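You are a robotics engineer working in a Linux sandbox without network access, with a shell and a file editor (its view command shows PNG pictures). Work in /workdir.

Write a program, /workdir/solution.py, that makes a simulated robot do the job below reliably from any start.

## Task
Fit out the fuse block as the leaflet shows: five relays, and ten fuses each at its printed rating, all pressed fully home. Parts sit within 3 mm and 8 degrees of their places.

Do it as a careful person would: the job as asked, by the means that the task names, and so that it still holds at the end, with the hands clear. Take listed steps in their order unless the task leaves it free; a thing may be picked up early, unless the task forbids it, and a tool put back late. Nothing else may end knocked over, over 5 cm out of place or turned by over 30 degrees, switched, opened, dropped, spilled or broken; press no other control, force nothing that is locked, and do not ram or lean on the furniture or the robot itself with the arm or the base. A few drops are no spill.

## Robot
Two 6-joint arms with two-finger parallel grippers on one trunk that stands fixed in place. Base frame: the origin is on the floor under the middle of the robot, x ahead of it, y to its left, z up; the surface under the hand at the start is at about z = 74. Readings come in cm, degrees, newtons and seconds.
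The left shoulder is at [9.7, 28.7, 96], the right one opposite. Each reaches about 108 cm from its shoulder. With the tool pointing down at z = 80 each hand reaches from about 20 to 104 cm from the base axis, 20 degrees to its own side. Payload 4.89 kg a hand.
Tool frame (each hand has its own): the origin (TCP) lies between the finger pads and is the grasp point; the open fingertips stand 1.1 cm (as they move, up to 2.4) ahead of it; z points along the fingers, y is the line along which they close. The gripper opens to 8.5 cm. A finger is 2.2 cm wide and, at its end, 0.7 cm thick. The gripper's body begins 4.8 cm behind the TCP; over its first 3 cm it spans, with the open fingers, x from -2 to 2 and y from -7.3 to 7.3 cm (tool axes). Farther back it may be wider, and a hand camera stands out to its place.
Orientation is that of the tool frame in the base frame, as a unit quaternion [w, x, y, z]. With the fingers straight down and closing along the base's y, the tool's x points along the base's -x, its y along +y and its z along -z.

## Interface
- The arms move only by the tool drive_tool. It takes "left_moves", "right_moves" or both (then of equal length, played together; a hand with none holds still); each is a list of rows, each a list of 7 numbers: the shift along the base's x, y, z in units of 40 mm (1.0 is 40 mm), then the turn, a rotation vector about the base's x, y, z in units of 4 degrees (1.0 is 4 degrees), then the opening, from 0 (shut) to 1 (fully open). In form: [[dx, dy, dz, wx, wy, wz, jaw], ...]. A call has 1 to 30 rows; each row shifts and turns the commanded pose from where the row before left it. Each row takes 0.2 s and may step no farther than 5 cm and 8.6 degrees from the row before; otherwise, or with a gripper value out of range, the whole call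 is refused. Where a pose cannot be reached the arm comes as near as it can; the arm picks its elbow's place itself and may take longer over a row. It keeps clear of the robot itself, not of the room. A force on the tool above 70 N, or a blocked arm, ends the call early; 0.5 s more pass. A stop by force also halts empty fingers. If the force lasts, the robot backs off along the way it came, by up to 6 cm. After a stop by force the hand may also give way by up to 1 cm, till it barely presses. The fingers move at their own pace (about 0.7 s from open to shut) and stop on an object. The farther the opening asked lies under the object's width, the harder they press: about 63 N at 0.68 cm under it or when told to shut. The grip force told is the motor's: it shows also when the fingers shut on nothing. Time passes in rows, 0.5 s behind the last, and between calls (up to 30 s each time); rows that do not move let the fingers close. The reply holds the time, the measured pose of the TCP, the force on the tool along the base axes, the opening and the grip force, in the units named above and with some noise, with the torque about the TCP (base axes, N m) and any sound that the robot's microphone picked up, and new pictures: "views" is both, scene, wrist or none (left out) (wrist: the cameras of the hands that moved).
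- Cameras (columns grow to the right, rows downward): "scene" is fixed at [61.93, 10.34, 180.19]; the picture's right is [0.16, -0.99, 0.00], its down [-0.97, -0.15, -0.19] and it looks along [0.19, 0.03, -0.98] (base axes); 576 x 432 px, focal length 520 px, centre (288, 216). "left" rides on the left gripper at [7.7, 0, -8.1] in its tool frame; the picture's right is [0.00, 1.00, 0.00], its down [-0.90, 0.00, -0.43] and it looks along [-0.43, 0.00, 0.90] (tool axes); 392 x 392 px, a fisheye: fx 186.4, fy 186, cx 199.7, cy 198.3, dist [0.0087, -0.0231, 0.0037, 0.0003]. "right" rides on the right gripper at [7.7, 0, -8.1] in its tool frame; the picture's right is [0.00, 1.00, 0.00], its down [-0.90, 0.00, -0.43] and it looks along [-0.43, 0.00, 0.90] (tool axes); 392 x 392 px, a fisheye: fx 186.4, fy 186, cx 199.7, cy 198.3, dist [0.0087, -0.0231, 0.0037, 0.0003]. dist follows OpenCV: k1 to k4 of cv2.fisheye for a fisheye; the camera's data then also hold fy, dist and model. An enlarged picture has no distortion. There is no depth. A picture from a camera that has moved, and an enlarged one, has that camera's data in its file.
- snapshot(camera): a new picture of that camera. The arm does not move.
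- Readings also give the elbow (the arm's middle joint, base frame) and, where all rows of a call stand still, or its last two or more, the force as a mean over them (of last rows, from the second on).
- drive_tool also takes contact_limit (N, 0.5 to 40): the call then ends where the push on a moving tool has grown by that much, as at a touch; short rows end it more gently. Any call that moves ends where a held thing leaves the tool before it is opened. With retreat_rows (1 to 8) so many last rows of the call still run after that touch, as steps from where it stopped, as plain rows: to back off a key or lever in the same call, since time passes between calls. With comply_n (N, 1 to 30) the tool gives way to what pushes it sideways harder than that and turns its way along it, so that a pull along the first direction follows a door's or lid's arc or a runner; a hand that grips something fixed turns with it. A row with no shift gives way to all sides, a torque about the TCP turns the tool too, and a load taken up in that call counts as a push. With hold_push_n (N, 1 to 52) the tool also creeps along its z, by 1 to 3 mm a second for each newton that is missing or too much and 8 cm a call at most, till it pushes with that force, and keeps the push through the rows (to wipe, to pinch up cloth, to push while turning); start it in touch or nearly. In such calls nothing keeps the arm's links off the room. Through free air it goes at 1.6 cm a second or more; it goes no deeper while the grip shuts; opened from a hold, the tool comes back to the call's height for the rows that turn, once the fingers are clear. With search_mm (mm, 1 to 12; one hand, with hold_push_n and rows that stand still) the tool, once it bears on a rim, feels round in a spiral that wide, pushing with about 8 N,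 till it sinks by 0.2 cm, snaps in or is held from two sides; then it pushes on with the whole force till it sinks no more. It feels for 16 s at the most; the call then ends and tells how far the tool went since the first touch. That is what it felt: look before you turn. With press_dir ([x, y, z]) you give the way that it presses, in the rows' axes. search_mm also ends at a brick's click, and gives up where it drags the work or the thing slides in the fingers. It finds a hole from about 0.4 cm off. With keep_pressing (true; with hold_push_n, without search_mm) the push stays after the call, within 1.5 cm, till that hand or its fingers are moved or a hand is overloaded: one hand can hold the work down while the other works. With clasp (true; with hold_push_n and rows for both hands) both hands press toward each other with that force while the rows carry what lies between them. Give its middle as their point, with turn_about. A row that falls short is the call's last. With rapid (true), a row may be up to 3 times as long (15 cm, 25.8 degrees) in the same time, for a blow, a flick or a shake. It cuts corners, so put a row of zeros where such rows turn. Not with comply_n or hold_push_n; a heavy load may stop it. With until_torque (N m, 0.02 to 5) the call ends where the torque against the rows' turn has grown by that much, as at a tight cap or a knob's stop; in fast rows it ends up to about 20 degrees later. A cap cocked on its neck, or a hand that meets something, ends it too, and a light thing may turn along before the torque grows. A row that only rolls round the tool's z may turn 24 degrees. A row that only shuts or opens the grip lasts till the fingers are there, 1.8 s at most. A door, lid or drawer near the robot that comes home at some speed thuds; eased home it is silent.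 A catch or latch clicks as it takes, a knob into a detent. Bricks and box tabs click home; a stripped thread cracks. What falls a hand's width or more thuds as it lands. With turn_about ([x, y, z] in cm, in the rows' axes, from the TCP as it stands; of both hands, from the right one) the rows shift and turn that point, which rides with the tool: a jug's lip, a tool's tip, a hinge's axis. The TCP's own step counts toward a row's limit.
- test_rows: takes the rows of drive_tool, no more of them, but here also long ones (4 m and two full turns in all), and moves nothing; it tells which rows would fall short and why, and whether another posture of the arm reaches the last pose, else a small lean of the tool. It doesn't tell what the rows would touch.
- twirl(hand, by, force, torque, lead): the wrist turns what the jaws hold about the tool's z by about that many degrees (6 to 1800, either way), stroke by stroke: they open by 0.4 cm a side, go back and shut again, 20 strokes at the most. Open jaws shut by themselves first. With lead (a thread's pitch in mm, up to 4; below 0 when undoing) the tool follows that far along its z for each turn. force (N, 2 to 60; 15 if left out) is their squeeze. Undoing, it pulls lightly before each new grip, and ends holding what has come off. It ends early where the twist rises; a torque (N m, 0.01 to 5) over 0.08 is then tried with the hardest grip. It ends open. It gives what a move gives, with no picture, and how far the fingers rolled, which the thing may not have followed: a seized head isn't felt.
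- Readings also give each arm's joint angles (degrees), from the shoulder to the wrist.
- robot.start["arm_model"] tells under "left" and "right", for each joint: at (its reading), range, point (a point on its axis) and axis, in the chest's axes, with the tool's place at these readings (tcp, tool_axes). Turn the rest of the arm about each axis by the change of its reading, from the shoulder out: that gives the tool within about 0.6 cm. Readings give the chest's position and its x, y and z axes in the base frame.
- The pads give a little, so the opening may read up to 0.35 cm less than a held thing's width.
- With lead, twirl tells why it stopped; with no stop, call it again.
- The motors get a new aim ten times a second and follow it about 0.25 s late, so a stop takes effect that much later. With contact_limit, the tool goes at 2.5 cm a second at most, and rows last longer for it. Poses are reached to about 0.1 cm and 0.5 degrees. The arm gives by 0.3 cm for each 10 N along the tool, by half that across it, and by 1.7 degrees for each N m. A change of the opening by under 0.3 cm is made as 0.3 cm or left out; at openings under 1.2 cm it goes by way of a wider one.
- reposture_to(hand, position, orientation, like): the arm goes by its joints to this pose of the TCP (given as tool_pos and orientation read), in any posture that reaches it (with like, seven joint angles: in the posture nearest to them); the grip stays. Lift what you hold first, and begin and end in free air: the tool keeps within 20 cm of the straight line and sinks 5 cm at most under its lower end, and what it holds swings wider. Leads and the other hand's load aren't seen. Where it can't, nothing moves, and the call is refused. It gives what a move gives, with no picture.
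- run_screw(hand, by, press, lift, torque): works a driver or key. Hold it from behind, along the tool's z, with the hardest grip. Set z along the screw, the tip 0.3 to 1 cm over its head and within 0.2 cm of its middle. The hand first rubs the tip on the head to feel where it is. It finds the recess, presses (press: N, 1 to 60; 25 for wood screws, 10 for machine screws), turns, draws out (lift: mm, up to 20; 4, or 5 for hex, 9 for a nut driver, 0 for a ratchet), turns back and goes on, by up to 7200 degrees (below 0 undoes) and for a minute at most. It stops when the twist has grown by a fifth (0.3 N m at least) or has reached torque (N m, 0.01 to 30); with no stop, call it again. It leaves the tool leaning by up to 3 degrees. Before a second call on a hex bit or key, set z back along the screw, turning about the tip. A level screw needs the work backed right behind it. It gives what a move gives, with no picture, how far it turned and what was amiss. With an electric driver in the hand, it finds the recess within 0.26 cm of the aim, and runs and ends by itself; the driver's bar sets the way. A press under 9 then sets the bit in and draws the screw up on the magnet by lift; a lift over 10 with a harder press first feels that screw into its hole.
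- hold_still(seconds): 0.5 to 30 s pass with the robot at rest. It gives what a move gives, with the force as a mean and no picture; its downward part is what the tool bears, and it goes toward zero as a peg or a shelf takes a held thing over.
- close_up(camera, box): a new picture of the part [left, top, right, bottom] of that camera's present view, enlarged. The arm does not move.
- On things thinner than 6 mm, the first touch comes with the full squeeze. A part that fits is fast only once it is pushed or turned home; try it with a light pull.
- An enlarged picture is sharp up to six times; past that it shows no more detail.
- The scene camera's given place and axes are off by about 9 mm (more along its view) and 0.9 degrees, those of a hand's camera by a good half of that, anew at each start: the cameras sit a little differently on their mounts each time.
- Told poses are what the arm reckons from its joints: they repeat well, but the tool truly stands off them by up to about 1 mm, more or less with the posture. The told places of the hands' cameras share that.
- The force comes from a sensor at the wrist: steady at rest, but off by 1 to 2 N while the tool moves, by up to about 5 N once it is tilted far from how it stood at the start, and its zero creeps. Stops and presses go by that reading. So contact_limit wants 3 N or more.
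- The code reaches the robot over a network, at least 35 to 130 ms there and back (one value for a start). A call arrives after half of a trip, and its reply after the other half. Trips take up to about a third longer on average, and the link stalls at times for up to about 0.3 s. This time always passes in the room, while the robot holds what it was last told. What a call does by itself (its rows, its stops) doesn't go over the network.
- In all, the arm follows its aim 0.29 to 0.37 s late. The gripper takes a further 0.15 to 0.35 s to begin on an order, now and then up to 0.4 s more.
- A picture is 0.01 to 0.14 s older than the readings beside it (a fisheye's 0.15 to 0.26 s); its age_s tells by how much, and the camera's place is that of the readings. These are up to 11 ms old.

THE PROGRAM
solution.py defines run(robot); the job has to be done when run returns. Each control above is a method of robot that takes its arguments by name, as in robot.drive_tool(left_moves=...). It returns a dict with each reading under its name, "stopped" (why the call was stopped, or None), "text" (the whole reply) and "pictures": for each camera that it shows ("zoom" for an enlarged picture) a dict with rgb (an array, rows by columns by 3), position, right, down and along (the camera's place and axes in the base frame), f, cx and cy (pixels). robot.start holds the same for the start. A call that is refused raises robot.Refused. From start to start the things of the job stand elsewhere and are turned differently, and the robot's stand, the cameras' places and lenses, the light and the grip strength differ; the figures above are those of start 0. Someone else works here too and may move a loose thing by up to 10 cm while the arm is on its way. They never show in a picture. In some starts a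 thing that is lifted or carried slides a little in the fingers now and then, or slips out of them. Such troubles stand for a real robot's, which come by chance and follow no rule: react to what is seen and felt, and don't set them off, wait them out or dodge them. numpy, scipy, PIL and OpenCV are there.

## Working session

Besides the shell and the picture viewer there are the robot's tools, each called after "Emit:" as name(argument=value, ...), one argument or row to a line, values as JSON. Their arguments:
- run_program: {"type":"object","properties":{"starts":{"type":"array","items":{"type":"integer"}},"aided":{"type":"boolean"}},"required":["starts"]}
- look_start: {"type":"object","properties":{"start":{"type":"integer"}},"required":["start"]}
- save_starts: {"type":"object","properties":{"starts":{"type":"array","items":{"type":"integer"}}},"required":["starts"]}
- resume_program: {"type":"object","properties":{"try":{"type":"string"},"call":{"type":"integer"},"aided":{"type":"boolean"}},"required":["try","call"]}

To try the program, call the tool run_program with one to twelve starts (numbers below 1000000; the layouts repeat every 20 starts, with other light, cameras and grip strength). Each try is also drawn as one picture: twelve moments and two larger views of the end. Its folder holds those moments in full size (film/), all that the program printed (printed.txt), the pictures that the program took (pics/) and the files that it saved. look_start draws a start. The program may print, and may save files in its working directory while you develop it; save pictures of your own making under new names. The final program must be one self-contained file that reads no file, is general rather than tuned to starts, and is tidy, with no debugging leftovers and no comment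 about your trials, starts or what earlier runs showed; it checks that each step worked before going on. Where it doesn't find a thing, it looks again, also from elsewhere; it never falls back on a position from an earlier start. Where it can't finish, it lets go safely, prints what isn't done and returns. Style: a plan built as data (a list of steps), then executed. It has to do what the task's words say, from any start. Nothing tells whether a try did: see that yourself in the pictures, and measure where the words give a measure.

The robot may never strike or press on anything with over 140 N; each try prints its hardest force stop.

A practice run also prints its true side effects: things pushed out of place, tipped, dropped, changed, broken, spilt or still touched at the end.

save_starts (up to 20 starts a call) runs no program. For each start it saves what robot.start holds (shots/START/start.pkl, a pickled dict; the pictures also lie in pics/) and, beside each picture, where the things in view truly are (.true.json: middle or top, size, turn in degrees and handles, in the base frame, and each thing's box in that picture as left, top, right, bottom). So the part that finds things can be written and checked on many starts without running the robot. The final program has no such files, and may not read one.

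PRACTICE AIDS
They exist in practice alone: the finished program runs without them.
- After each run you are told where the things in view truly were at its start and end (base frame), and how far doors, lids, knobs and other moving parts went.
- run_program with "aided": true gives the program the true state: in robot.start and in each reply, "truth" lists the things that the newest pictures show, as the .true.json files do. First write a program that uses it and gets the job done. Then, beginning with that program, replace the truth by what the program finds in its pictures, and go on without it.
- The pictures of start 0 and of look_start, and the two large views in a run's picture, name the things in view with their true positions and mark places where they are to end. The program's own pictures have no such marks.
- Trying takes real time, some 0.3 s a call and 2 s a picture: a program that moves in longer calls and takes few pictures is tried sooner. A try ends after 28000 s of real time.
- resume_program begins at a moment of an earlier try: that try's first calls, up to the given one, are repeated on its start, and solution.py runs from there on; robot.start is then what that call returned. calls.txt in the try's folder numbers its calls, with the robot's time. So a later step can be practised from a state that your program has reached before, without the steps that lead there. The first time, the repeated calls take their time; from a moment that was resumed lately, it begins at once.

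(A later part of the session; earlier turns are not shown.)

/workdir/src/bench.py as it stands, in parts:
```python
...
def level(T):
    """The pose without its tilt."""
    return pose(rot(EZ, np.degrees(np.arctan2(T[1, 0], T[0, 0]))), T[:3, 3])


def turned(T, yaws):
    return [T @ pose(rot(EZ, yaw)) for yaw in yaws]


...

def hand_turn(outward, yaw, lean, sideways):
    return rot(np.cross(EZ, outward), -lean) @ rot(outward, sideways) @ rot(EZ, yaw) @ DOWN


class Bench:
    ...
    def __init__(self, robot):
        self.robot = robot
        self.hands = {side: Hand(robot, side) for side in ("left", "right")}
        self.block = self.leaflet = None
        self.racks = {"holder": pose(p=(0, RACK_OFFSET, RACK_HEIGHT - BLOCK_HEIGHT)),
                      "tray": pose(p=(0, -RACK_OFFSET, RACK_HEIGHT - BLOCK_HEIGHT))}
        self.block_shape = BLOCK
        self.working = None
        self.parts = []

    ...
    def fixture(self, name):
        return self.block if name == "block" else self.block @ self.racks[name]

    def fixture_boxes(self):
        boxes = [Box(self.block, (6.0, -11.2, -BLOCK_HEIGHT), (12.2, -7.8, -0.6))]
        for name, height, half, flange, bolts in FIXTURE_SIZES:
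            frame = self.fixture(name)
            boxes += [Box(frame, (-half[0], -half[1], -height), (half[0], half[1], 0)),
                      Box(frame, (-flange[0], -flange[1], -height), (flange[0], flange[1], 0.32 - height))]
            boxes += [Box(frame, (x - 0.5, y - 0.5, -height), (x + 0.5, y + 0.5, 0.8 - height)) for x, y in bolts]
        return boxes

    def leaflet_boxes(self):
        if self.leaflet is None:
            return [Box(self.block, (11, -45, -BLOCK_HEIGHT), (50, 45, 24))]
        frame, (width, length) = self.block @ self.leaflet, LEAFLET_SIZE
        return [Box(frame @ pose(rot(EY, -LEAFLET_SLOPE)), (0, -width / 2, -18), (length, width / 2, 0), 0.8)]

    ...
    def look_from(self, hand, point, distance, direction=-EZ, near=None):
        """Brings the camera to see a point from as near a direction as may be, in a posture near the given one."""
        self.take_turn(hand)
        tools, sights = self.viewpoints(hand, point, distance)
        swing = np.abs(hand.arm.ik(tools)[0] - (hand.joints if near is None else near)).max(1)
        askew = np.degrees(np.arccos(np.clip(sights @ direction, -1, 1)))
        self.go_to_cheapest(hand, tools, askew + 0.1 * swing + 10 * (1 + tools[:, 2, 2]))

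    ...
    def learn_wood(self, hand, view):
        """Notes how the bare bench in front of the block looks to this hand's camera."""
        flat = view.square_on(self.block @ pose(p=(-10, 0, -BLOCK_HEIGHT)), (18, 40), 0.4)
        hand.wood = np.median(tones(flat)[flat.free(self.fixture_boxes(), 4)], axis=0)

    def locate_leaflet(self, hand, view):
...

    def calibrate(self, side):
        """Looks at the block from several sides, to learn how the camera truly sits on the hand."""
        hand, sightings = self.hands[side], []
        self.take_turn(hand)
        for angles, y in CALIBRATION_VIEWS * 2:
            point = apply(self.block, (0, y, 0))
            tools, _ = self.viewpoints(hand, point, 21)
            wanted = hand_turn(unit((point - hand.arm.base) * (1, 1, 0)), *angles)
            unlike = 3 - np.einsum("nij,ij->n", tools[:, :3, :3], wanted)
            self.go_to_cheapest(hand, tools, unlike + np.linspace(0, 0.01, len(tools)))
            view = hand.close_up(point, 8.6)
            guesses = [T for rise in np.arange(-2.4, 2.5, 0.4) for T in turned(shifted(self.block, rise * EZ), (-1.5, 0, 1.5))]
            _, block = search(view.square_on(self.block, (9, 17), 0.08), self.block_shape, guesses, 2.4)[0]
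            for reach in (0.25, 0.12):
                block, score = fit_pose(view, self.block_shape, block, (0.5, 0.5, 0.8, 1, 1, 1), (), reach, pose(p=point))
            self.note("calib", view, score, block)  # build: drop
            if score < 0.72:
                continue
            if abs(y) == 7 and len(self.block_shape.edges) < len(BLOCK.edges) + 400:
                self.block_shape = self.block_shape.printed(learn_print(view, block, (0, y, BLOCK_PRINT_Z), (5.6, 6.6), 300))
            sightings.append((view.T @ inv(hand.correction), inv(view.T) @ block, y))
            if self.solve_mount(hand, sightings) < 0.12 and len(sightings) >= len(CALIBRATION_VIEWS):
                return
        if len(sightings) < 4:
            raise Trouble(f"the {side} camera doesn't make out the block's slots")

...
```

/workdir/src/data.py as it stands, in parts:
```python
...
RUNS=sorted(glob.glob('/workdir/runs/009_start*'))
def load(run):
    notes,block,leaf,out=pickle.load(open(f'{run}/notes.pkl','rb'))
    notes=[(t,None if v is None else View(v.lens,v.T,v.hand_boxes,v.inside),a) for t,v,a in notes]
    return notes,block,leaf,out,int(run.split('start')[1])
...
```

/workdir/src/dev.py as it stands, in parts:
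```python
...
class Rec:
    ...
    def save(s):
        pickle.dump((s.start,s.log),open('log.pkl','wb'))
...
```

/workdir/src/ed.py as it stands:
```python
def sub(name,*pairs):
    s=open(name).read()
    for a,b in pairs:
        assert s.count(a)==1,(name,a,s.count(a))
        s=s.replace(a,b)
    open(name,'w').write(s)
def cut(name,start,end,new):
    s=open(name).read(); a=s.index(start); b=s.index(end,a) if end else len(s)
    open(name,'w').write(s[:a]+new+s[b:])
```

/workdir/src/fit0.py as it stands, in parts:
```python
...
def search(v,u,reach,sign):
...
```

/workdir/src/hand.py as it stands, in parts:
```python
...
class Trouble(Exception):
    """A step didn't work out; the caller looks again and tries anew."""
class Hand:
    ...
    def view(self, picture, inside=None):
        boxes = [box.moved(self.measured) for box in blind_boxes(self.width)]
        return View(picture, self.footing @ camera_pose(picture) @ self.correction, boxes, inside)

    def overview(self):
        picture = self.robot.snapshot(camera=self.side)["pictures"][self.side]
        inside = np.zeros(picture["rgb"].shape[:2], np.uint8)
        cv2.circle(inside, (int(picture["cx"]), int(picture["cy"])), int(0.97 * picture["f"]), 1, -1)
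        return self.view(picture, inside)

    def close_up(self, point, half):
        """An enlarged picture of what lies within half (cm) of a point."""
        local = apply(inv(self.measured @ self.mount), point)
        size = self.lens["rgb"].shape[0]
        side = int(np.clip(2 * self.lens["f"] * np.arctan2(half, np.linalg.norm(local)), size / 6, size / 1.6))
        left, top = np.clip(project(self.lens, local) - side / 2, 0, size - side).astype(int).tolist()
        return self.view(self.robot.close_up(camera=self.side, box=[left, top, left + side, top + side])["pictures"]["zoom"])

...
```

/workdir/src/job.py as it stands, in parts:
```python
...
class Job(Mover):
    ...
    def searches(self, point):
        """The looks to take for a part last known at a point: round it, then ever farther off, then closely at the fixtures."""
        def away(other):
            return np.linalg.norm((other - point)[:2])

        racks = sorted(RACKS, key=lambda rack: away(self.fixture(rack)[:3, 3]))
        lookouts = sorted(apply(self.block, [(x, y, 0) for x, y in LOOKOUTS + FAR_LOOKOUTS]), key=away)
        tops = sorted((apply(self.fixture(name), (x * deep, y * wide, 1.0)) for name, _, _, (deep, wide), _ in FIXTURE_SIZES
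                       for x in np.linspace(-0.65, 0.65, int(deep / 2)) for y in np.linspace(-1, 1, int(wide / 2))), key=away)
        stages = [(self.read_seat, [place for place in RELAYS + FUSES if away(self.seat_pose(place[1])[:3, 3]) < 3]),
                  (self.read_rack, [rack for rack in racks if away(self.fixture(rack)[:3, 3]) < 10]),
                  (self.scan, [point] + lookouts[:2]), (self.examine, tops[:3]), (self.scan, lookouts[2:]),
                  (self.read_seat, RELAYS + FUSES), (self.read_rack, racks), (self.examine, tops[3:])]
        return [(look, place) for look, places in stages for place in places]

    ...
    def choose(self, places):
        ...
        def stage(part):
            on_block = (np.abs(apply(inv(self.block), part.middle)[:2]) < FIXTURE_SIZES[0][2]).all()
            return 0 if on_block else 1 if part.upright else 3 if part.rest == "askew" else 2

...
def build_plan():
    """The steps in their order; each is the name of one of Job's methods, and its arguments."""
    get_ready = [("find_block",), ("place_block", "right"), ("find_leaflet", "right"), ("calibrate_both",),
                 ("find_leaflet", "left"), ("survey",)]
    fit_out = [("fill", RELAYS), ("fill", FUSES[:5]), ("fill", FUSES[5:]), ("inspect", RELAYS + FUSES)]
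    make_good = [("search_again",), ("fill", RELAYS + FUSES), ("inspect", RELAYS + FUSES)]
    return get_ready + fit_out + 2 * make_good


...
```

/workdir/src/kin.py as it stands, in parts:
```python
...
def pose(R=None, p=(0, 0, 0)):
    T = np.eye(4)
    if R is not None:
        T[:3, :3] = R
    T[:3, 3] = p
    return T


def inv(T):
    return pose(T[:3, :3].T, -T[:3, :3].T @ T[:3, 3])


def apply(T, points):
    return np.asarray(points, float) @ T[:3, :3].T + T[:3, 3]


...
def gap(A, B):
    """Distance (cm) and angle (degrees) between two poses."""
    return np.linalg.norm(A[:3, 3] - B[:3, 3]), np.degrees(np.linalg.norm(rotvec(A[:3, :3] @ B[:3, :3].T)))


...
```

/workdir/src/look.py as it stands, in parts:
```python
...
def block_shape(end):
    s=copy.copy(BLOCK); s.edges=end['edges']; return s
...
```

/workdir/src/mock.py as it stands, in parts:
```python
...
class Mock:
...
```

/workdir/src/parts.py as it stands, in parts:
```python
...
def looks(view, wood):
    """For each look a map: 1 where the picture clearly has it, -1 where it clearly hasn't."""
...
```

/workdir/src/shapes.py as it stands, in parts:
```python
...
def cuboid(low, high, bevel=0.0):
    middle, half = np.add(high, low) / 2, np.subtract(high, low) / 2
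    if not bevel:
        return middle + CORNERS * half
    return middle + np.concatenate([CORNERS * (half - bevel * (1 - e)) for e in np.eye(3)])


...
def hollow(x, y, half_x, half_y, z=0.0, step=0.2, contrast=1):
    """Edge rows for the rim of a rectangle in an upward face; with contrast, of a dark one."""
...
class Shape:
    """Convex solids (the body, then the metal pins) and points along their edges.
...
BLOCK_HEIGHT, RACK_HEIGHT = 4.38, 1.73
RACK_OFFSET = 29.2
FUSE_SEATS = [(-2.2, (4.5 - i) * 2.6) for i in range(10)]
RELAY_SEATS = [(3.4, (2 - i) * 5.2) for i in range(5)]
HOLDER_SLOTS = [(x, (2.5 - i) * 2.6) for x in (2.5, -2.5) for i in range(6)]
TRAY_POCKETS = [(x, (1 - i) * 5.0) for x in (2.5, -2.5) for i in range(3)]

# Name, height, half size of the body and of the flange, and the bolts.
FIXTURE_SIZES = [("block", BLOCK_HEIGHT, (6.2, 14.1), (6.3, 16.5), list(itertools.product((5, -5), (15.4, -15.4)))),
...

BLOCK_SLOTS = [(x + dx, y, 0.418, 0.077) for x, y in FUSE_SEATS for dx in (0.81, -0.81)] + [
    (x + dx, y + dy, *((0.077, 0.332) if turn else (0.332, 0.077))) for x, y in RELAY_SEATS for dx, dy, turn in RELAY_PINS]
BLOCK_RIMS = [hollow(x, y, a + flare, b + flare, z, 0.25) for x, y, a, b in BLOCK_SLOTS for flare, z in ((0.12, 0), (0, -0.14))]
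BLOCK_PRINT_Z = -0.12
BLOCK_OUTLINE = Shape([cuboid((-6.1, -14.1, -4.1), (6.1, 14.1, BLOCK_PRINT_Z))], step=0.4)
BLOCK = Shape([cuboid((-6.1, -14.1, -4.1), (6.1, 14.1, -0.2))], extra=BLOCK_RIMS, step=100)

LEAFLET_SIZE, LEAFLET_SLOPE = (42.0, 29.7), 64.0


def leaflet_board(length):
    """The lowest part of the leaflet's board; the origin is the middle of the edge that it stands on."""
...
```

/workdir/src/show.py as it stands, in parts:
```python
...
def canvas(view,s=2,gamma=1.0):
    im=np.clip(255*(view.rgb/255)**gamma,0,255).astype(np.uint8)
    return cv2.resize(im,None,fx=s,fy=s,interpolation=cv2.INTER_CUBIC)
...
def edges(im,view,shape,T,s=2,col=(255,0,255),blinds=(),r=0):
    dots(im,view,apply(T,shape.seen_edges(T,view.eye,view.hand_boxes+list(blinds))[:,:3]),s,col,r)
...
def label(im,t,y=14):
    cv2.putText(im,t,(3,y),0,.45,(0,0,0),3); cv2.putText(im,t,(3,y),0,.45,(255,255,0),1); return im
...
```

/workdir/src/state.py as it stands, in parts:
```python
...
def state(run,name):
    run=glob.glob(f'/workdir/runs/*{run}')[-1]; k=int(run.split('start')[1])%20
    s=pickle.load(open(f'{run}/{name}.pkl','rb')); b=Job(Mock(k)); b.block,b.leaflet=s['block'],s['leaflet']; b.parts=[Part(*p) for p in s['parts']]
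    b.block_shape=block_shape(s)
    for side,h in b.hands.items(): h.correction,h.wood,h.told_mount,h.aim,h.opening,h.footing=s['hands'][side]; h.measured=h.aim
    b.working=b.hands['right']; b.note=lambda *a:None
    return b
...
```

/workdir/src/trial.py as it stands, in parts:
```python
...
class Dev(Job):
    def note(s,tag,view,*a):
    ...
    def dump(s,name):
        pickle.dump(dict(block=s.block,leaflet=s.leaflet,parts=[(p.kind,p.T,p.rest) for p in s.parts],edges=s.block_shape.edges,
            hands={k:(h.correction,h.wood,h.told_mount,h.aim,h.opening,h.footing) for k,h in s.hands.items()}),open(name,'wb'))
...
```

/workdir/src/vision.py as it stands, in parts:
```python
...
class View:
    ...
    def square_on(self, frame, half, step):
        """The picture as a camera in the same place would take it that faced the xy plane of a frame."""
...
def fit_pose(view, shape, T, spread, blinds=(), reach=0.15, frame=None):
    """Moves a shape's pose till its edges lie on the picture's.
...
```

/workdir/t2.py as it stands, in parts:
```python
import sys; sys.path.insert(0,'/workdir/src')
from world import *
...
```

```bash
cd /workdir; grep -B6 -A8 "didn't close\|slid far" runs/015_*/log.txt | sed 's/runs\///; s/\/log.txt//' | cut -c1-140; echo; grep -h "lower" runs/015_*/log.txt | grep -v "(0, 0)" | cut -c1-80; grep -h "press" runs/015_*/log.txt | grep -v snap; grep -h "SURVEY\|calib poor\|DRAW\|HEARD" runs/015_*/log.txt | cut -c1-130
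```

```text
015_start203- 479  lower holder (0, 0) h=0.07 F[2.1, -1.1, 1.1] 
015_start203- 481   cost 9.7
015_start203- 486  relook 60 A fuse 3.04 d=[-0.04, -0.07, 0.0] 1.7
015_start203- 486 TRANSFER 60 A fuse holder>block left w0.89 o2.19 lean 5>5 at [-2.2, 3.9, 0.0]
015_start203- 491    STOPPED stopped in row 1 (left hand): the held thing left the tool; the commanded pose is now the measured one
015_start203- 491  grip 0.89 0.0 F[0.1, -0.4, 1.3]
015_start203: 491 TROUBLE the fingers didn't close on the 60 A fuse
015_start203- 492    STOPPED stopped in row 3 (left hand): the held thing left the tool; the commanded pose is now the measured one
015_start203- 495 identify 30 A fuse 3.60 [2.5, 30.5, -2.2]
015_start203- 495 identify 100 A fuse 2.85 [-2.5, 35.7, -2.2]
015_start203- 495 identify 60 A fuse 2.89 [2.6, 35.7, -2.2]
015_start203- 495 identify 70 A fuse 2.63 [-2.5, 22.7, -2.2]
015_start203- 495   cost 11.4
015_start203- 500  relook 60 A fuse 2.94 d=[-0.02, -0.02, 0.04] 0.6
015_start203- 500 TRANSFER 60 A fuse holder>block left w2.92 o4.22 lean 10>10 at [-2.2, 3.9, 0.0]
--
015_start209- 252  gripped 0.69 d=[-0.03, 0.01, 0.01] r=0.5 shown 1.00
015_start209- 257  load 0.94 d=[0.0, 0.0, -0.01] r=-0.0
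015_start209- 258  seat 0.99 d=[-0.01, -0.01, -0.01]
015_start209- 262  lower block (0, 0) h=0.85 F[-0.1, -0.5, 1.8] 
015_start209- 272   press h=-0.04 F[-5.3, -1.4, 57.5] 
015_start209- 274  load 0.37 d=[-0.72, -0.04, 0.47] r=10.1 SLID
015_start209: 274 TROUBLE the flasher has slid far in the fingers
015_start209- 286 identify flasher 3.78 [-14.2, 21.1, -2.1]
015_start209- 286   cost 6.5
015_start209- 289  relook flasher 3.05 d=[0.11, 0.03, 0.01] 0.7
015_start209- 289 TRANSFER flasher bench>block left w2.92 o4.22 lean 0>0 at [3.4, 0.0, 0.0]
015_start209- 293  grip 2.92 2.99 F[0.1, 0.3, -0.3]
015_start209- 294  gripped 0.67 d=[0.01, 0.03, 0.02] r=0.7 shown 1.00
015_start209- 298  load 0.95 d=[-0.0, -0.0, -0.0] r=-0.0
015_start209- 299  seat 1.00 d=[-0.01, -0.01, -0.01]

 532  lower holder (0, 0.17) h=1.17 F[0.8, -0.6, -1.8] 
 842  lower holder (0, 0.17) h=1.16 F[-0.2, -1.9, -0.1] 
 146  lower block (0, 0.17) h=0.52 F[-1.1, -2.7, -2.7] 
 272   press h=-0.04 F[-5.3, -1.4, 57.5] 
 111 SURVEY 17 missing {} [('40 A fuse', 'askew'), ('flasher', 'askew')]
 120 SURVEY 17 missing {} [('20 A fuse', 'askew'), ('60 A fuse', 'askew'), ('flasher', 'askew')]
 111 SURVEY 17 missing {} [('20 A fuse', 'askew'), ('flasher', 'askew')]
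 816 DRAW 50 A fuse [-5.  0.  0.] [3.3 1.3 5.7] None
 829 DRAW 50 A fuse [-4.8  1.3  0. ] [ 0.2  0.8 -0.6] None
 843 DRAW 50 A fuse [-4.8  1.3  0. ] [-0.1  0.8 -0.5] None
 857 DRAW 50 A fuse [-4.8  1.3  0. ] [0.8 0.7 3.6] None
 112 SURVEY 17 missing {} [('grey relay', 'askew')]
 108 SURVEY 17 missing {} [('40 A fuse', 'askew'), ('20 A fuse', 'askew')]
 114 SURVEY 17 missing {} [('40 A fuse', 'askew'), ('20 A fuse', 'askew'), ('flasher', 'askew')]
 120 SURVEY 17 missing {} [('20 A fuse', 'askew')]
 117 SURVEY 17 missing {} [('grey relay', 'askew')]
 733    HEARD thud
 117 SURVEY 17 missing {} [('40 A fuse', 'askew')]
 117 SURVEY 17 missing {} [('20 A fuse', 'askew')]
```

```bash
cd /workdir; awk '$1>=770 && $1<=905' runs/015_start205/log.txt | cut -c1-150; grep "leaflet" runs/015_start205/log.txt; grep "identify 50 A" runs/015_start205/log.txt | head -3; grep -B7 -A6 "lower holder (0, 0.17) h=1" runs/015_*/log.txt | sed 's/runs\///; s/\/log.txt//' | cut -c1-140
```

```text
 771  load 0.96 d=[0.0, -0.0, 0.0] r=0.0
 772  seat 0.99 d=[0.03, -0.0, 0.01]
 776  lower block (0, 0) h=0.43 F[0.1, -0.8, 0.2] 
 779   press h=-0.03 F[-3.8, 0.5, 15.7] snap
 782   cost 44.1
 787  relook 30 A fuse 3.83 d=[0.07, -0.04, 0.05] 0.5
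 787 TRANSFER 30 A fuse bench>bench left w3.43 o4.73 lean 25>25 at [-13.6, 28.2, -3.9]
 793  grip 3.43 2.17 F[0.5, -0.4, 1.9]
 794  gripped 0.82 d=[-0.01, -0.04, 0.09] r=-0.6 shown 1.00
 800  load 0.87 d=[-0.0, 0.0, 0.01] r=0.1
 804  lower bench (0, 0) h=-0.00 F[0.4, -1.0, 0.1] 
 806   cost 24.1
 810  relook 30 A fuse 3.72 d=[-0.07, 0.12, -0.01] 1.6
 810 TRANSFER 30 A fuse bench>holder left w2.92 o4.22 lean 55>35 at [-2.5, 25.3, -2.7]
 816  grip 2.92 2.93 F[0.6, -2.2, 3.8]
 817  gripped 0.86 d=[0.06, 0.03, 0.11] r=-1.4 shown 1.00
 823  load 0.80 d=[-0.0, -0.0, 0.01] r=0.1
 827  lower holder (0, 0) h=0.03 F[1.3, -0.4, 0.7] 
 829   cost 8.3
 832  relook 30 A fuse 3.00 d=[-0.04, 0.05, 0.05] 0.5
 832 TRANSFER 30 A fuse holder>block left w2.92 o4.22 lean 0>0 at [-2.2, -3.9, 0.0]
 836  grip 2.92 2.89 F[2.3, -1.3, 2.0]
 837  gripped 0.79 d=[-0.02, 0.02, -0.01] r=-0.8 shown 0.75
 843  load 0.89 d=[-0.0, 0.0, 0.01] r=-0.0
 844  seat 0.98 d=[0.01, 0.02, -0.01]
 848  lower block (0, 0) h=0.49 F[0.3, -1.5, 0.6] 
 852   press h=-0.05 F[-2.8, 0.9, 22.1] snap
 855   cost 39.3
 860  relook 40 A fuse 3.68 d=[0.01, -0.06, -0.04] 1.7
 860 TRANSFER 40 A fuse bench>bench left w2.92 o4.22 lean 5>5 at [-14.4, 28.1, -3.9]
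 864  grip 2.92 2.93 F[0.1, -1.4, 0.1]
 865  gripped 0.80 d=[0.0, 0.01, 0.06] r=-0.9 shown 1.00
 869  load 0.95 d=[-0.0, 0.0, 0.0] r=0.1
 873  lower bench (0, 0) h=-0.04 F[-0.2, -0.9, 0.5] 
 875   cost 26.8
 880  relook 40 A fuse 3.72 d=[-0.02, 0.0, 0.03] 1.0
 880 TRANSFER 40 A fuse bench>holder left w2.92 o4.22 lean 40>50 at [2.5, 25.3, -2.7]
 884  grip 2.92 2.93 F[-0.4, -1.1, -0.2]
 885  gripped 0.87 d=[0.03, -0.0, 0.0] r=-0.5 shown 1.00
 891  load 0.85 d=[0.4, 0.0, 0.29] r=2.2 SLID
 893  lower holder (0, 0) h=0.02 F[1.7, -0.4, 0.8] 
 895   cost 8.3
 899  relook 40 A fuse 2.77 d=[0.01, 0.0, 0.04] 0.5
 899 TRANSFER 40 A fuse holder>block left w2.92 o4.22 lean 0>0 at [-2.2, -6.5, 0.0]
 902  grip 2.92 2.89 F[-0.2, -1.5, -0.1]
 903  gripped 0.81 d=[0.0, 0.0, -0.03] r=-0.9 shown 0.75
   7 leaflet 0.94 [18.68  2.66 -4.35  0.    0.    4.11]
  53 leaflet 0.75 [18.8   2.61 -4.36  0.    0.    3.88]
  56 identify 50 A fuse 3.53 [-2.5, 30.5, -2.2]
  62 identify 50 A fuse 3.85 [8.3, 33.2, -3.9]
015_start212- 506  relook 40 A fuse 3.46 d=[-0.08, 0.0, -0.04] 1.3
015_start212- 506 TRANSFER 40 A fuse bench>holder left w2.92 o4.22 lean 50>40 at [-2.5, 30.5, -2.7]
015_start212- 512  grip 2.92 2.92 F[0.5, -1.1, -0.1]
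015_start212- 513  gripped 0.75 d=[-0.01, 0.0, 0.04] r=-1.6 shown 1.00
015_start212- 519  load 0.79 d=[-0.02, -0.0, 0.02] r=-0.1
015_start212- 523  lower holder (0, 0) h=1.09 F[0.9, -1.1, -2.3] 
015_start212- 528  load 0.77 d=[-0.0, 0.0, 0.0] r=-0.1
015_start212: 532  lower holder (0, 0.17) h=1.17 F[0.8, -0.6, -1.8] 
015_start212- 537  load 0.79 d=[-0.0, -0.0, 0.0] r=-0.0
015_start212- 540  lower holder (0, 0) h=0.07 F[0.7, -1.1, -1.2] 
015_start212- 542   cost 8.4
015_start212- 547  relook 40 A fuse 2.64 d=[-0.01, -0.08, 0.02] 0.3
015_start212- 547 TRANSFER 40 A fuse holder>block left w2.92 o4.22 lean 5>5 at [-2.2, 1.3, 0.0]
015_start212- 553  grip 2.92 2.92 F[-0.2, -0.4, -0.6]
--
015_start216- 818  relook 50 A fuse 3.72 d=[0.05, -0.05, -0.02] 1.4
015_start216- 818 TRANSFER 50 A fuse bench>holder left w2.92 o4.22 lean 40>50 at [2.5, 33.1, -2.7]
015_start216- 823  grip 2.92 2.91 F[2.3, 0.9, 0.6]
015_start216- 824  gripped 0.94 d=[-0.0, 0.01, 0.03] r=-1.5 shown 1.00
015_start216- 830  load 0.81 d=[-0.0, -0.0, 0.0] r=-0.2
015_start216- 834  lower holder (0, 0) h=1.21 F[0.2, -1.1, -0.4] 
015_start216- 838  load 0.82 d=[0.0, 0.0, -0.0] r=-0.1
015_start216: 842  lower holder (0, 0.17) h=1.16 F[-0.2, -1.9, -0.1] 
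015_start216- 847  load 0.81 d=[0.0, -0.0, -0.0] r=-0.1
015_start216- 849  lower holder (0, 0) h=0.03 F[-0.6, -1.9, 1.6] 
015_start216- 851   cost 8.4
015_start216- 855  relook 50 A fuse 3.02 d=[0.02, 0.09, 0.02] 0.5
015_start216- 855 TRANSFER 50 A fuse holder>block left w2.92 o4.22 lean 0>0 at [-2.2, -11.7, 0.0]
015_start216- 861  grip 2.92 2.88 F[-0.1, -0.4, 0.3]
```

View /workdir/runs/015_start205/film.png

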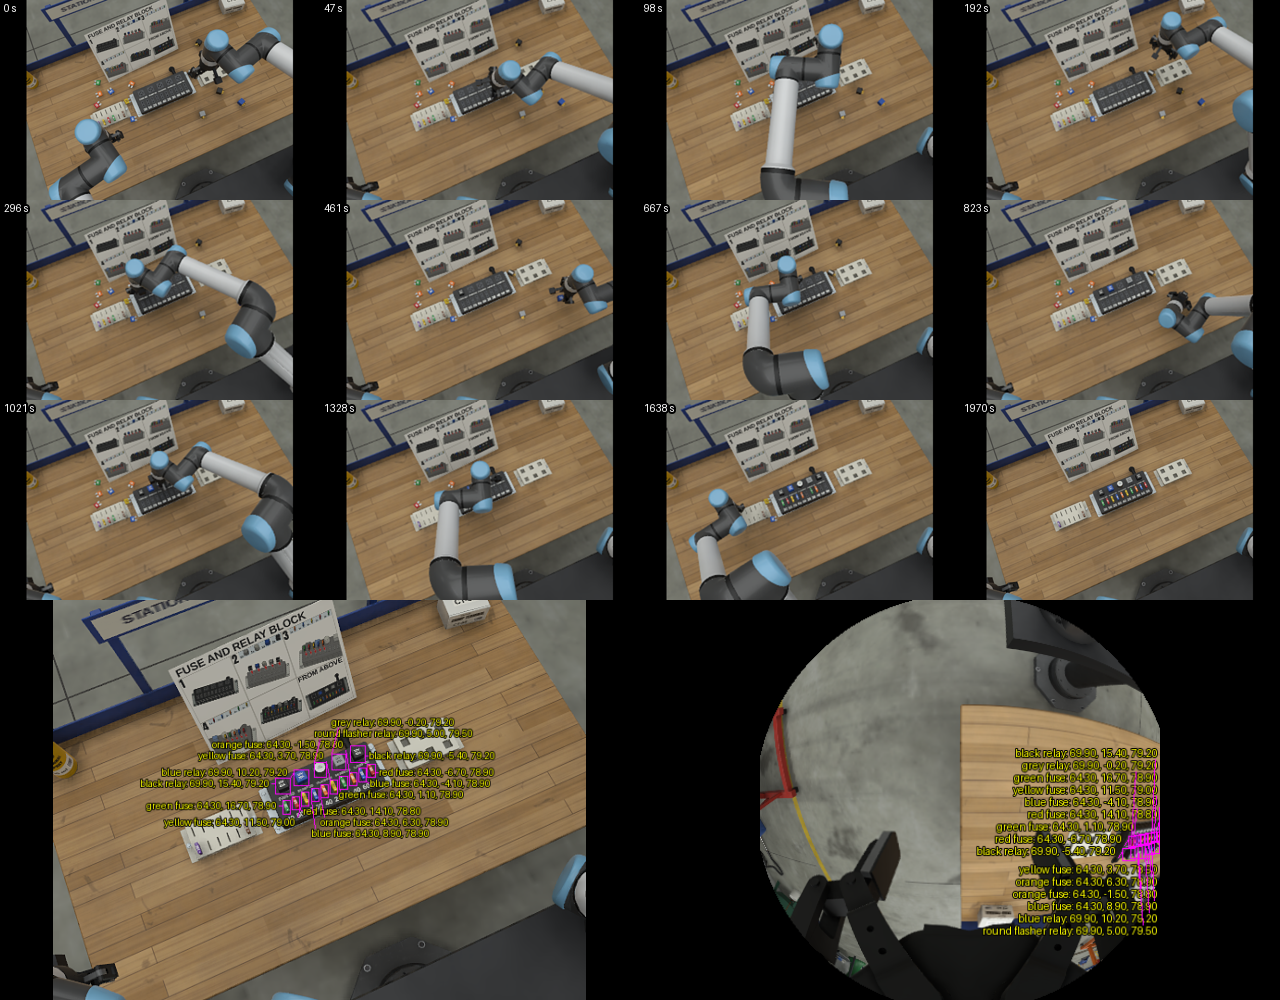

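```bash
cd /workdir; awk '$1>=775 && $1<=900' runs/015_start208/log.txt | cut -c1-150; grep "leaflet" runs/015_start208/log.txt; ls runs/015_start208 | tr '\n' ' '
```

```text
 777  load 0.84 d=[-0.01, 0.0, -0.0] r=-0.1
 779  lower holder (0, 0) h=0.02 F[-0.6, 1.7, -1.0] 
 781   cost 8.1
 786  relook 20 A fuse 3.14 d=[0.03, -0.04, 0.04] 0.5
 786 TRANSFER 20 A fuse holder>block left w2.92 o4.22 lean 0>0 at [-2.2, -1.3, 0.0]
 792  grip 2.92 2.88 F[-0.4, 1.5, -0.2]
 793  gripped 0.82 d=[-0.03, -0.0, -0.02] r=-0.7 shown 0.75
 799  load 0.92 d=[0.0, 0.0, -0.0] r=0.1
 800  seat 0.93 d=[-0.01, -0.01, -0.0]
 804  lower block (0, 0) h=0.22 F[0.3, 0.4, -1.7] 
 806   press h=0.02 F[-3.2, 2.7, 10.7] snap
 816 DRAW 50 A fuse [-5.  0.  0.] [3.3 1.3 5.7] None
 823 identify 50 A fuse 3.58 [-0.3, 17.3, -3.8]
 829 DRAW 50 A fuse [-4.8  1.3  0. ] [ 0.2  0.8 -0.6] None
 836 identify 50 A fuse 3.71 [-2.1, 18.0, -3.9]
 843 DRAW 50 A fuse [-4.8  1.3  0. ] [-0.1  0.8 -0.5] None
 850 identify 50 A fuse 3.58 [-3.7, 17.9, -3.9]
 857 DRAW 50 A fuse [-4.8  1.3  0. ] [0.8 0.7 3.6] None
 864 identify 50 A fuse 3.91 [-8.2, 19.0, -3.9]
 864   cost 26.1
 869  relook 50 A fuse 2.83 d=[-0.11, 0.02, -0.07] 0.2
 869 TRANSFER 50 A fuse bench>holder left w2.92 o4.22 lean 50>40 at [-2.5, 25.3, -2.7]
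 875  grip 2.92 2.93 F[-2.0, 0.9, 0.0]
 876  gripped 0.79 d=[0.02, -0.01, 0.08] r=0.8 shown 1.00
 883  load 0.92 d=[0.0, 0.01, -0.0] r=0.0
 887  lower holder (0, 0) h=0.12 F[-0.4, 2.6, -1.2] 
 889   cost 8.4
 894  relook 50 A fuse 3.03 d=[-0.05, 0.07, 0.03] 0.5
 894 TRANSFER 50 A fuse holder>block left w2.92 o4.22 lean 0>0 at [-2.2, -11.7, 0.0]
 900  grip 2.92 2.88 F[0.7, 0.5, -0.1]
  10 leaflet 0.99 [14.88 -7.32 -4.38  0.    0.   -2.65]
  56 leaflet 0.93 [15.4  -8.12 -4.35  0.    0.   -2.69]
calls.txt end.pkl film.png log.txt printed.txt solution.py state_116.pkl state_143.pkl state_168.pkl state_199.pkl state_220.pkl state_252.pkl state_273.pkl state_294.pkl state_326.pkl state_343.pkl state_366.pkl state_394.pkl state_414.pkl state_449.pkl state_475.pkl state_503.pkl state_525.pkl state_552.pkl state_574.pkl state_602.pkl state_627.pkl state_653.pkl state_672.pkl state_688.pkl state_730.pkl state_751.pkl state_768.pkl state_786.pkl state_869.pkl state_894.pkl survey.pkl 
```

```bash
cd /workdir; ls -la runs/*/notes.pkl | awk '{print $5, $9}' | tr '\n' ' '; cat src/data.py
```

```text
286 runs/007_start0/notes.pkl 286 runs/007_start17/notes.pkl 19151744 runs/009_start100/notes.pkl 21003594 runs/009_start101/notes.pkl 21620831 runs/009_start103/notes.pkl 620548 runs/009_start105/notes.pkl 21003594 runs/009_start106/notes.pkl 20386357 runs/009_start108/notes.pkl 17917270 runs/009_start109/notes.pkl 22855305 runs/009_start112/notes.pkl 22239037 runs/009_start113/notes.pkl 20386740 runs/009_start114/notes.pkl 22238256 runs/009_start116/notes.pkl 22855023 runs/009_start119/notes.pkl 22956121 runs/010_start100/notes.pkl 29158996 runs/010_start101/notes.pkl from mock import *
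from bench import *
RUNS=sorted(glob.glob('/workdir/runs/009_start*'))
def load(run):
    notes,block,leaf,out=pickle.load(open(f'{run}/notes.pkl','rb'))
    notes=[(t,None if v is None else View(v.lens,v.T,v.hand_boxes,v.inside),a) for t,v,a in notes]
    return notes,block,leaf,out,int(run.split('start')[1])
def pic(path):
    c=json.load(open(path+'.json')); c={k:(np.array(v) if isinstance(v,list) else v) for k,v in c.items()}; c['rgb']=np.array(Image.open(path+'.png').convert('RGB')); return c
```

```bash
cd /workdir; cat > t.py <<'EOF'
import sys; sys.path.insert(0,'/workdir/src')
from data import *
notes,block,leaf,out,k=load(RUNS[1]); print(collections.Counter(t for t,v,a in notes), type(out))
ims=[]
for t,v,a in notes:
    if t in('over','rack','part'):
        print(t,v.lens.get('model'),v.rgb.shape,apply(inv(block),v.eye).round(0),str(a)[:50].replace('\n',''))
        if t!='part' or len(ims)<8: ims.append(label(canvas(v,1),t))
save([cv2.resize(i,(300,300)) for i in ims[:8]],cols=4)
EOF
python t.py | head -16
```

```text
Counter({'part': 18, 'calib': 14, 'mount': 14, 'near': 7, 'over': 4, 'rack': 4, 'truth': 4, 'leaflet': 1}) <class 'dict'>
over fisheye (392, 392, 3) [-12. -26.  34.] ('right',)
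rack None (392, 392, 3) [-12. -26.  34.] ('right',)
part None (392, 392, 3) [-12. -26.  34.] ('right', {'name': 'blue relay', 'centre': [74.3, 
part None (392, 392, 3) [-12. -26.  34.] ('right', {'name': 'round flasher relay', 'centre'
part None (392, 392, 3) [-12. -26.  34.] ('right', {'name': 'grey relay', 'centre': [59.6, 
part None (392, 392, 3) [-12. -26.  34.] ('right', {'name': 'black relay', 'centre': [50.0,
over fisheye (392, 392, 3) [  9. -28.  34.] ('right',)
rack None (392, 392, 3) [  9. -28.  34.] ('right',)
part None (392, 392, 3) [  9. -28.  34.] ('right', {'name': 'blue relay', 'centre': [74.3, 
part None (392, 392, 3) [  9. -28.  34.] ('right', {'name': 'round flasher relay', 'centre'
part None (392, 392, 3) [  9. -28.  34.] ('right', {'name': 'grey relay', 'centre': [59.6, 
part None (392, 392, 3) [  9. -28.  34.] ('right', {'name': 'black relay', 'centre': [50.0,
over fisheye (392, 392, 3) [-12.  26.  34.] ('left',)
rack None (392, 392, 3) [-12.  26.  34.] ('left',)
part None (392, 392, 3) [-12.  26.  34.] ('left', {'name': 'yellow fuse', 'centre': [87.8, 
```

View /workdir/v/a.png

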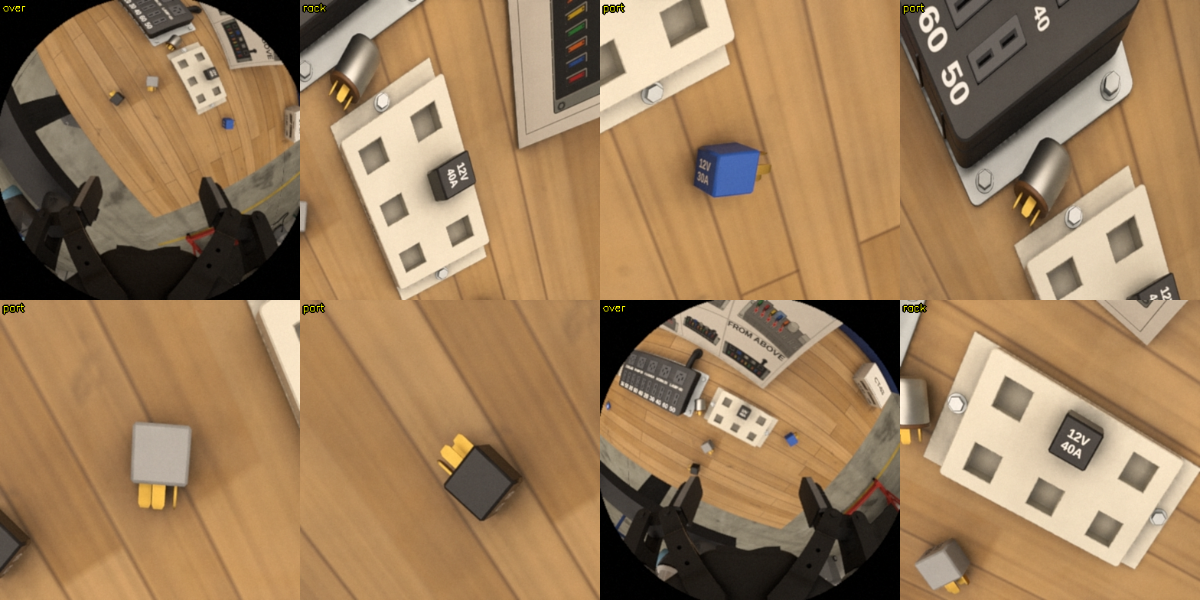

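```bash
cd /workdir/src; cp -r /workdir/src /workdir/src_015; cat > /tmp/e6.py <<'EOF'
import sys; sys.path.insert(0,'/workdir/src')
from ed import *
sub('shapes.py',
('RACK_OFFSET = 29.2\n',''),
('''extra=BLOCK_RIMS, step=100)
''','''extra=BLOCK_RIMS, step=100)
RACK_SHAPES = {"holder": Shape([cuboid((-4.65, -7.9, -1.45), (4.65, 7.9, 0)), cuboid((-4.65, -9.7, -1.73), (4.65, 9.7, -1.45))],
                               extra=[hollow(x, y, 1.31, 0.15) for x, y in HOLDER_SLOTS], step=0.5),
               "tray": Shape([cuboid((-4.8, -7.45, -1.45), (4.8, 7.45, 0)), cuboid((-4.8, -9.2, -1.73), (4.8, 9.2, -1.45))],
                             extra=[hollow(x, y, 1.13, 1.05, step=0.3) for x, y in TRAY_POCKETS], step=0.5)}
'''))
sub('bench.py',
('''        self.racks = {"holder": pose(p=(0, RACK_OFFSET, RACK_HEIGHT - BLOCK_HEIGHT)),
                      "tray": pose(p=(0, -RACK_OFFSET, RACK_HEIGHT - BLOCK_HEIGHT))}
''','''        self.racks = {}
'''),
('''        for name, height, half, flange, bolts in FIXTURE_SIZES:
            frame = self.fixture(name)
''','''        for name in ("block", *self.racks):
            frame, (height, half, flange, bolts) = self.fixture(name), FIXTURE_SIZES[name]
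'''),
('''    def calibrate(self, side):''','''    def spot_rack(self, rack, hand, view, frame):
        """The pose at which a rack fits a wide picture best, anywhere round a frame."""
        flat, blinds = view.square_on(frame, 32, 0.25), self.fixture_boxes() + self.leaflet_boxes()
        unlike_wood = -looks(flat, hand.wood)["wood"]
        return search(flat, RACK_SHAPES[rack], turned(frame, range(-90, 90, 3)), 20, unlike_wood, blinds=blinds)[0][1]

    def find_rack(self, rack, side):
        """Finds a rack on a hand's side of the block: roughly from high up, then by its holes from near by."""
        hand, shape = self.hands[side], RACK_SHAPES[rack]
        for x, y in ((-4, 26), (-14, 36), (10, 36), (-14, 14)):
            frame = self.block @ pose(p=(x, y if side == "left" else -y, RACK_HEIGHT - BLOCK_HEIGHT))
            self.look_from(hand, frame[:3, 3], 38)
            T = self.spot_rack(rack, hand, hand.overview(), frame)
            self.look_from(hand, T[:3, 3], 26)
            T, agreement = fit_rack(hand.close_up(T[:3, 3], 11), shape, T)
            self.note("info", None, "RACK", rack, round(agreement, 2), (inv(self.block) @ T)[[0, 1, 2, 1], [3, 3, 3, 0]].round(3))  # build: drop
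            if agreement > 0.4:
                self.racks[rack] = inv(self.block) @ T
                return
        raise Trouble(f"the {rack} isn't to be seen")

    def calibrate(self, side):'''),
('''def hand_turn(''','''def fit_rack(view, shape, T):
    """A rack's pose, from a rough one and a close picture, and how well it fits."""
    _, T = search(view.square_on(T, 13, 0.07), shape, turned(T, range(-4, 5)), 1.5)[0]
    T, agreement = fit_pose(view, shape, T, (0.15, 0.15, 0.01, 0.02, 0.02, 1))
    return level(T), agreement


def hand_turn('''))
cut('shapes.py','# Name, height, half size','\n\nBLOCK_SLOTS','''# Each fixture's height, the half sizes of its body and of its flange, and its bolts.
FIXTURE_SIZES = {"block": (BLOCK_HEIGHT, (6.2, 14.1), (6.3, 16.5), list(itertools.product((5, -5), (15.4, -15.4)))),
                 "holder": (RACK_HEIGHT, (4.65, 7.9), (4.65, 9.7), [(0, 9.1), (0, -9.1)]),
                 "tray": (RACK_HEIGHT, (4.8, 7.45), (4.8, 9.2), [(0, 8.5), (0, -8.5)])}''')
sub('job.py',
('''(x * deep, y * wide, 1.0)) for name, _, _, (deep, wide), _ in FIXTURE_SIZES
''','''(x * deep, y * wide, 1.0))
                       for name, (_, _, (deep, wide), _) in FIXTURE_SIZES.items()
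'''),
('FIXTURE_SIZES[0][2]','FIXTURE_SIZES["block"][1]'),
('''("find_leaflet", "left"), ("survey",)]''','''("find_leaflet", "left"), ("find_rack", "holder", "left"), ("find_rack", "tray", "right"), ("survey",)]'''))
sub('trial.py',('leaflet=s.leaflet,','leaflet=s.leaflet,racks=s.racks,'))
sub('state.py',("b.block_shape=block_shape(s)","b.block_shape=block_shape(s); b.racks=s.get('racks',{'holder':pose(p=(0,29.2,-2.65)),'tray':pose(p=(0,-29.2,-2.65))})"))
EOF
python /tmp/e6.py; cd ..; cat > t.py <<'EOF'
import sys; sys.path.insert(0,'/workdir/src')
from data import *
from job import *
ims=[]
for run in RUNS:
    notes,block,leaf,out,k=load(run)
    if k==105: continue
    b=Job(Mock(k%20)); b.block=block; line=f'{k}'
    for t,v,a in notes:
        if t=='leaflet':
            h=b.hands['right']; b.learn_wood(h,v); L,ag=b.locate_leaflet(h,v); b.racks={'holder':pose(p=(0,29.2,-2.65)),'tray':pose(p=(0,-29.2,-2.65))}
            L2,ag2=b.locate_leaflet(h,v); b.racks={}; line+=f' leaf {ag:.2f} {ag2:.2f} {gap(L,L2)[0]:.1f}|'; b.leaflet=inv(block)@L2
    for t,v,a in notes:
        if t=='over':
            side=a[0]; h=b.hands[side]; b.learn_wood(h,v); rack='holder' if side=='left' else 'tray'; s=1 if side=='left' else -1
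            T=b.spot_rack(rack,h,v,block@pose(p=(-4,26*s,-2.65))); true=block@pose(p=(0,29.2*s,-2.65)); line+=f' [{gap(T,true)[0]:.1f}'
        if t=='rack':
            T2,ag=fit_rack(v,RACK_SHAPES[rack],T); d=inv(true)@T2
            wrong=max(fit_rack(v,RACK_SHAPES[rack],T@pose(p=o))[1] for o in((0,3.6,0),(4,0,0),(0,-5,0)))
            line+=f' {ag:.2f}/{wrong:.2f} {d[0,3]:.2f} {d[1,3]:.2f} {d[2,3]:.2f} {np.degrees(d[1,0]):.1f}]'
            if k==106: im=canvas(v,1); edges(im,v,RACK_SHAPES[rack],T2,1); ims.append(im)
    print(line)
save(ims,cols=4)
EOF
python t.py
```

```text
100 leaf 0.97 0.97 0.0| [0.2 0.77/0.55 0.02 0.19 -0.00 0.1] [0.4 0.70/0.48 0.08 0.22 -0.00 0.2] [0.2 0.60/0.58 0.03 -0.02 -0.00 0.0] [0.2 0.61/0.54 -0.04 -0.00 -0.00 0.0]
101 leaf 0.79 0.79 0.0| [0.4 0.88/0.58 0.12 0.08 0.00 -0.0] [0.2 0.80/0.52 0.07 0.07 0.00 0.0] [0.2 0.62/0.47 0.02 0.04 -0.00 -0.0] [0.2 0.61/0.46 -0.05 0.02 -0.00 0.0]
103 leaf 0.80 0.80 0.0| [0.4 0.79/0.54 0.17 0.06 0.00 0.0] [0.2 0.80/0.57 0.18 0.03 -0.00 0.0] [0.2 0.58/0.58 0.08 0.00 -0.00 0.0] [0.2 0.62/0.54 0.01 -0.02 -0.00 0.0]
106 leaf 0.98 0.98 0.0| [0.2 0.87/0.60 -0.17 0.02 -0.00 -0.1] [0.2 0.81/0.55 -0.11 0.03 -0.00 -0.1] [0.2 0.52/0.45 0.03 0.04 -0.00 0.1] [0.2 0.58/0.46 -0.02 0.01 -0.00 -0.0]
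108 leaf 0.98 0.98 0.0| [0.2 0.83/0.58 -0.13 0.07 -0.00 -0.0] [0.2 0.85/0.60 -0.06 0.06 -0.00 0.0] [0.2 0.53/0.46 -0.01 0.01 -0.00 0.0] [0.2 0.58/0.43 -0.06 0.04 -0.00 0.1]
109 leaf 0.98 0.98 0.0| [0.4 0.84/0.54 0.15 -0.02 -0.00 0.1] [0.2 0.78/0.52 0.19 0.02 -0.00 0.0] [0.2 0.54/0.44 -0.03 -0.06 -0.00 -0.1] [0.2 0.58/0.45 -0.06 -0.03 -0.00 -0.1]
112 leaf 0.78 0.78 0.0| [0.2 0.84/0.52 -0.07 -0.09 -0.00 -0.1] [0.2 0.76/0.53 0.00 -0.07 -0.00 -0.0] [0.2 0.65/0.50 0.07 -0.02 -0.00 0.1] [0.4 0.68/0.53 -0.01 -0.02 -0.00 0.0]
113 leaf 0.88 0.88 0.0| [0.2 0.73/0.61 0.04 0.13 -0.00 0.2] [0.2 0.74/0.53 0.09 0.13 -0.00 0.1] [0.2 0.64/0.53 0.02 -0.03 -0.00 -0.0] [0.4 0.54/0.54 -0.08 -0.03 -0.00 -0.0]
114 leaf 0.84 0.84 0.0| leaf 0.90 0.90 0.0| [0.2 0.83/0.52 -0.18 -0.01 -0.00 0.1] [0.2 0.77/0.53 -0.11 -0.02 -0.00 0.1] [0.2 0.59/0.49 0.06 -0.00 -0.00 0.0] [0.2 0.61/0.50 -0.00 0.01 -0.00 0.0]
116 leaf 1.00 1.00 0.0| [0.2 0.78/0.59 -0.10 -0.04 -0.00 -0.1] [0.2 0.74/0.49 -0.04 -0.00 -0.00 -0.1] [0.4 0.61/0.52 0.01 0.02 -0.00 -0.0] [0.2 0.73/0.57 -0.03 0.01 -0.00 0.0]
119 leaf 0.87 0.87 0.0| [0.2 0.78/0.59 0.04 -0.07 0.00 -0.0] [0.2 0.69/0.53 0.03 -0.02 -0.00 -0.1] [0.4 0.68/0.54 0.05 -0.04 -0.00 0.0] [0.4 0.67/0.55 -0.03 -0.04 -0.00 -0.0]
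```

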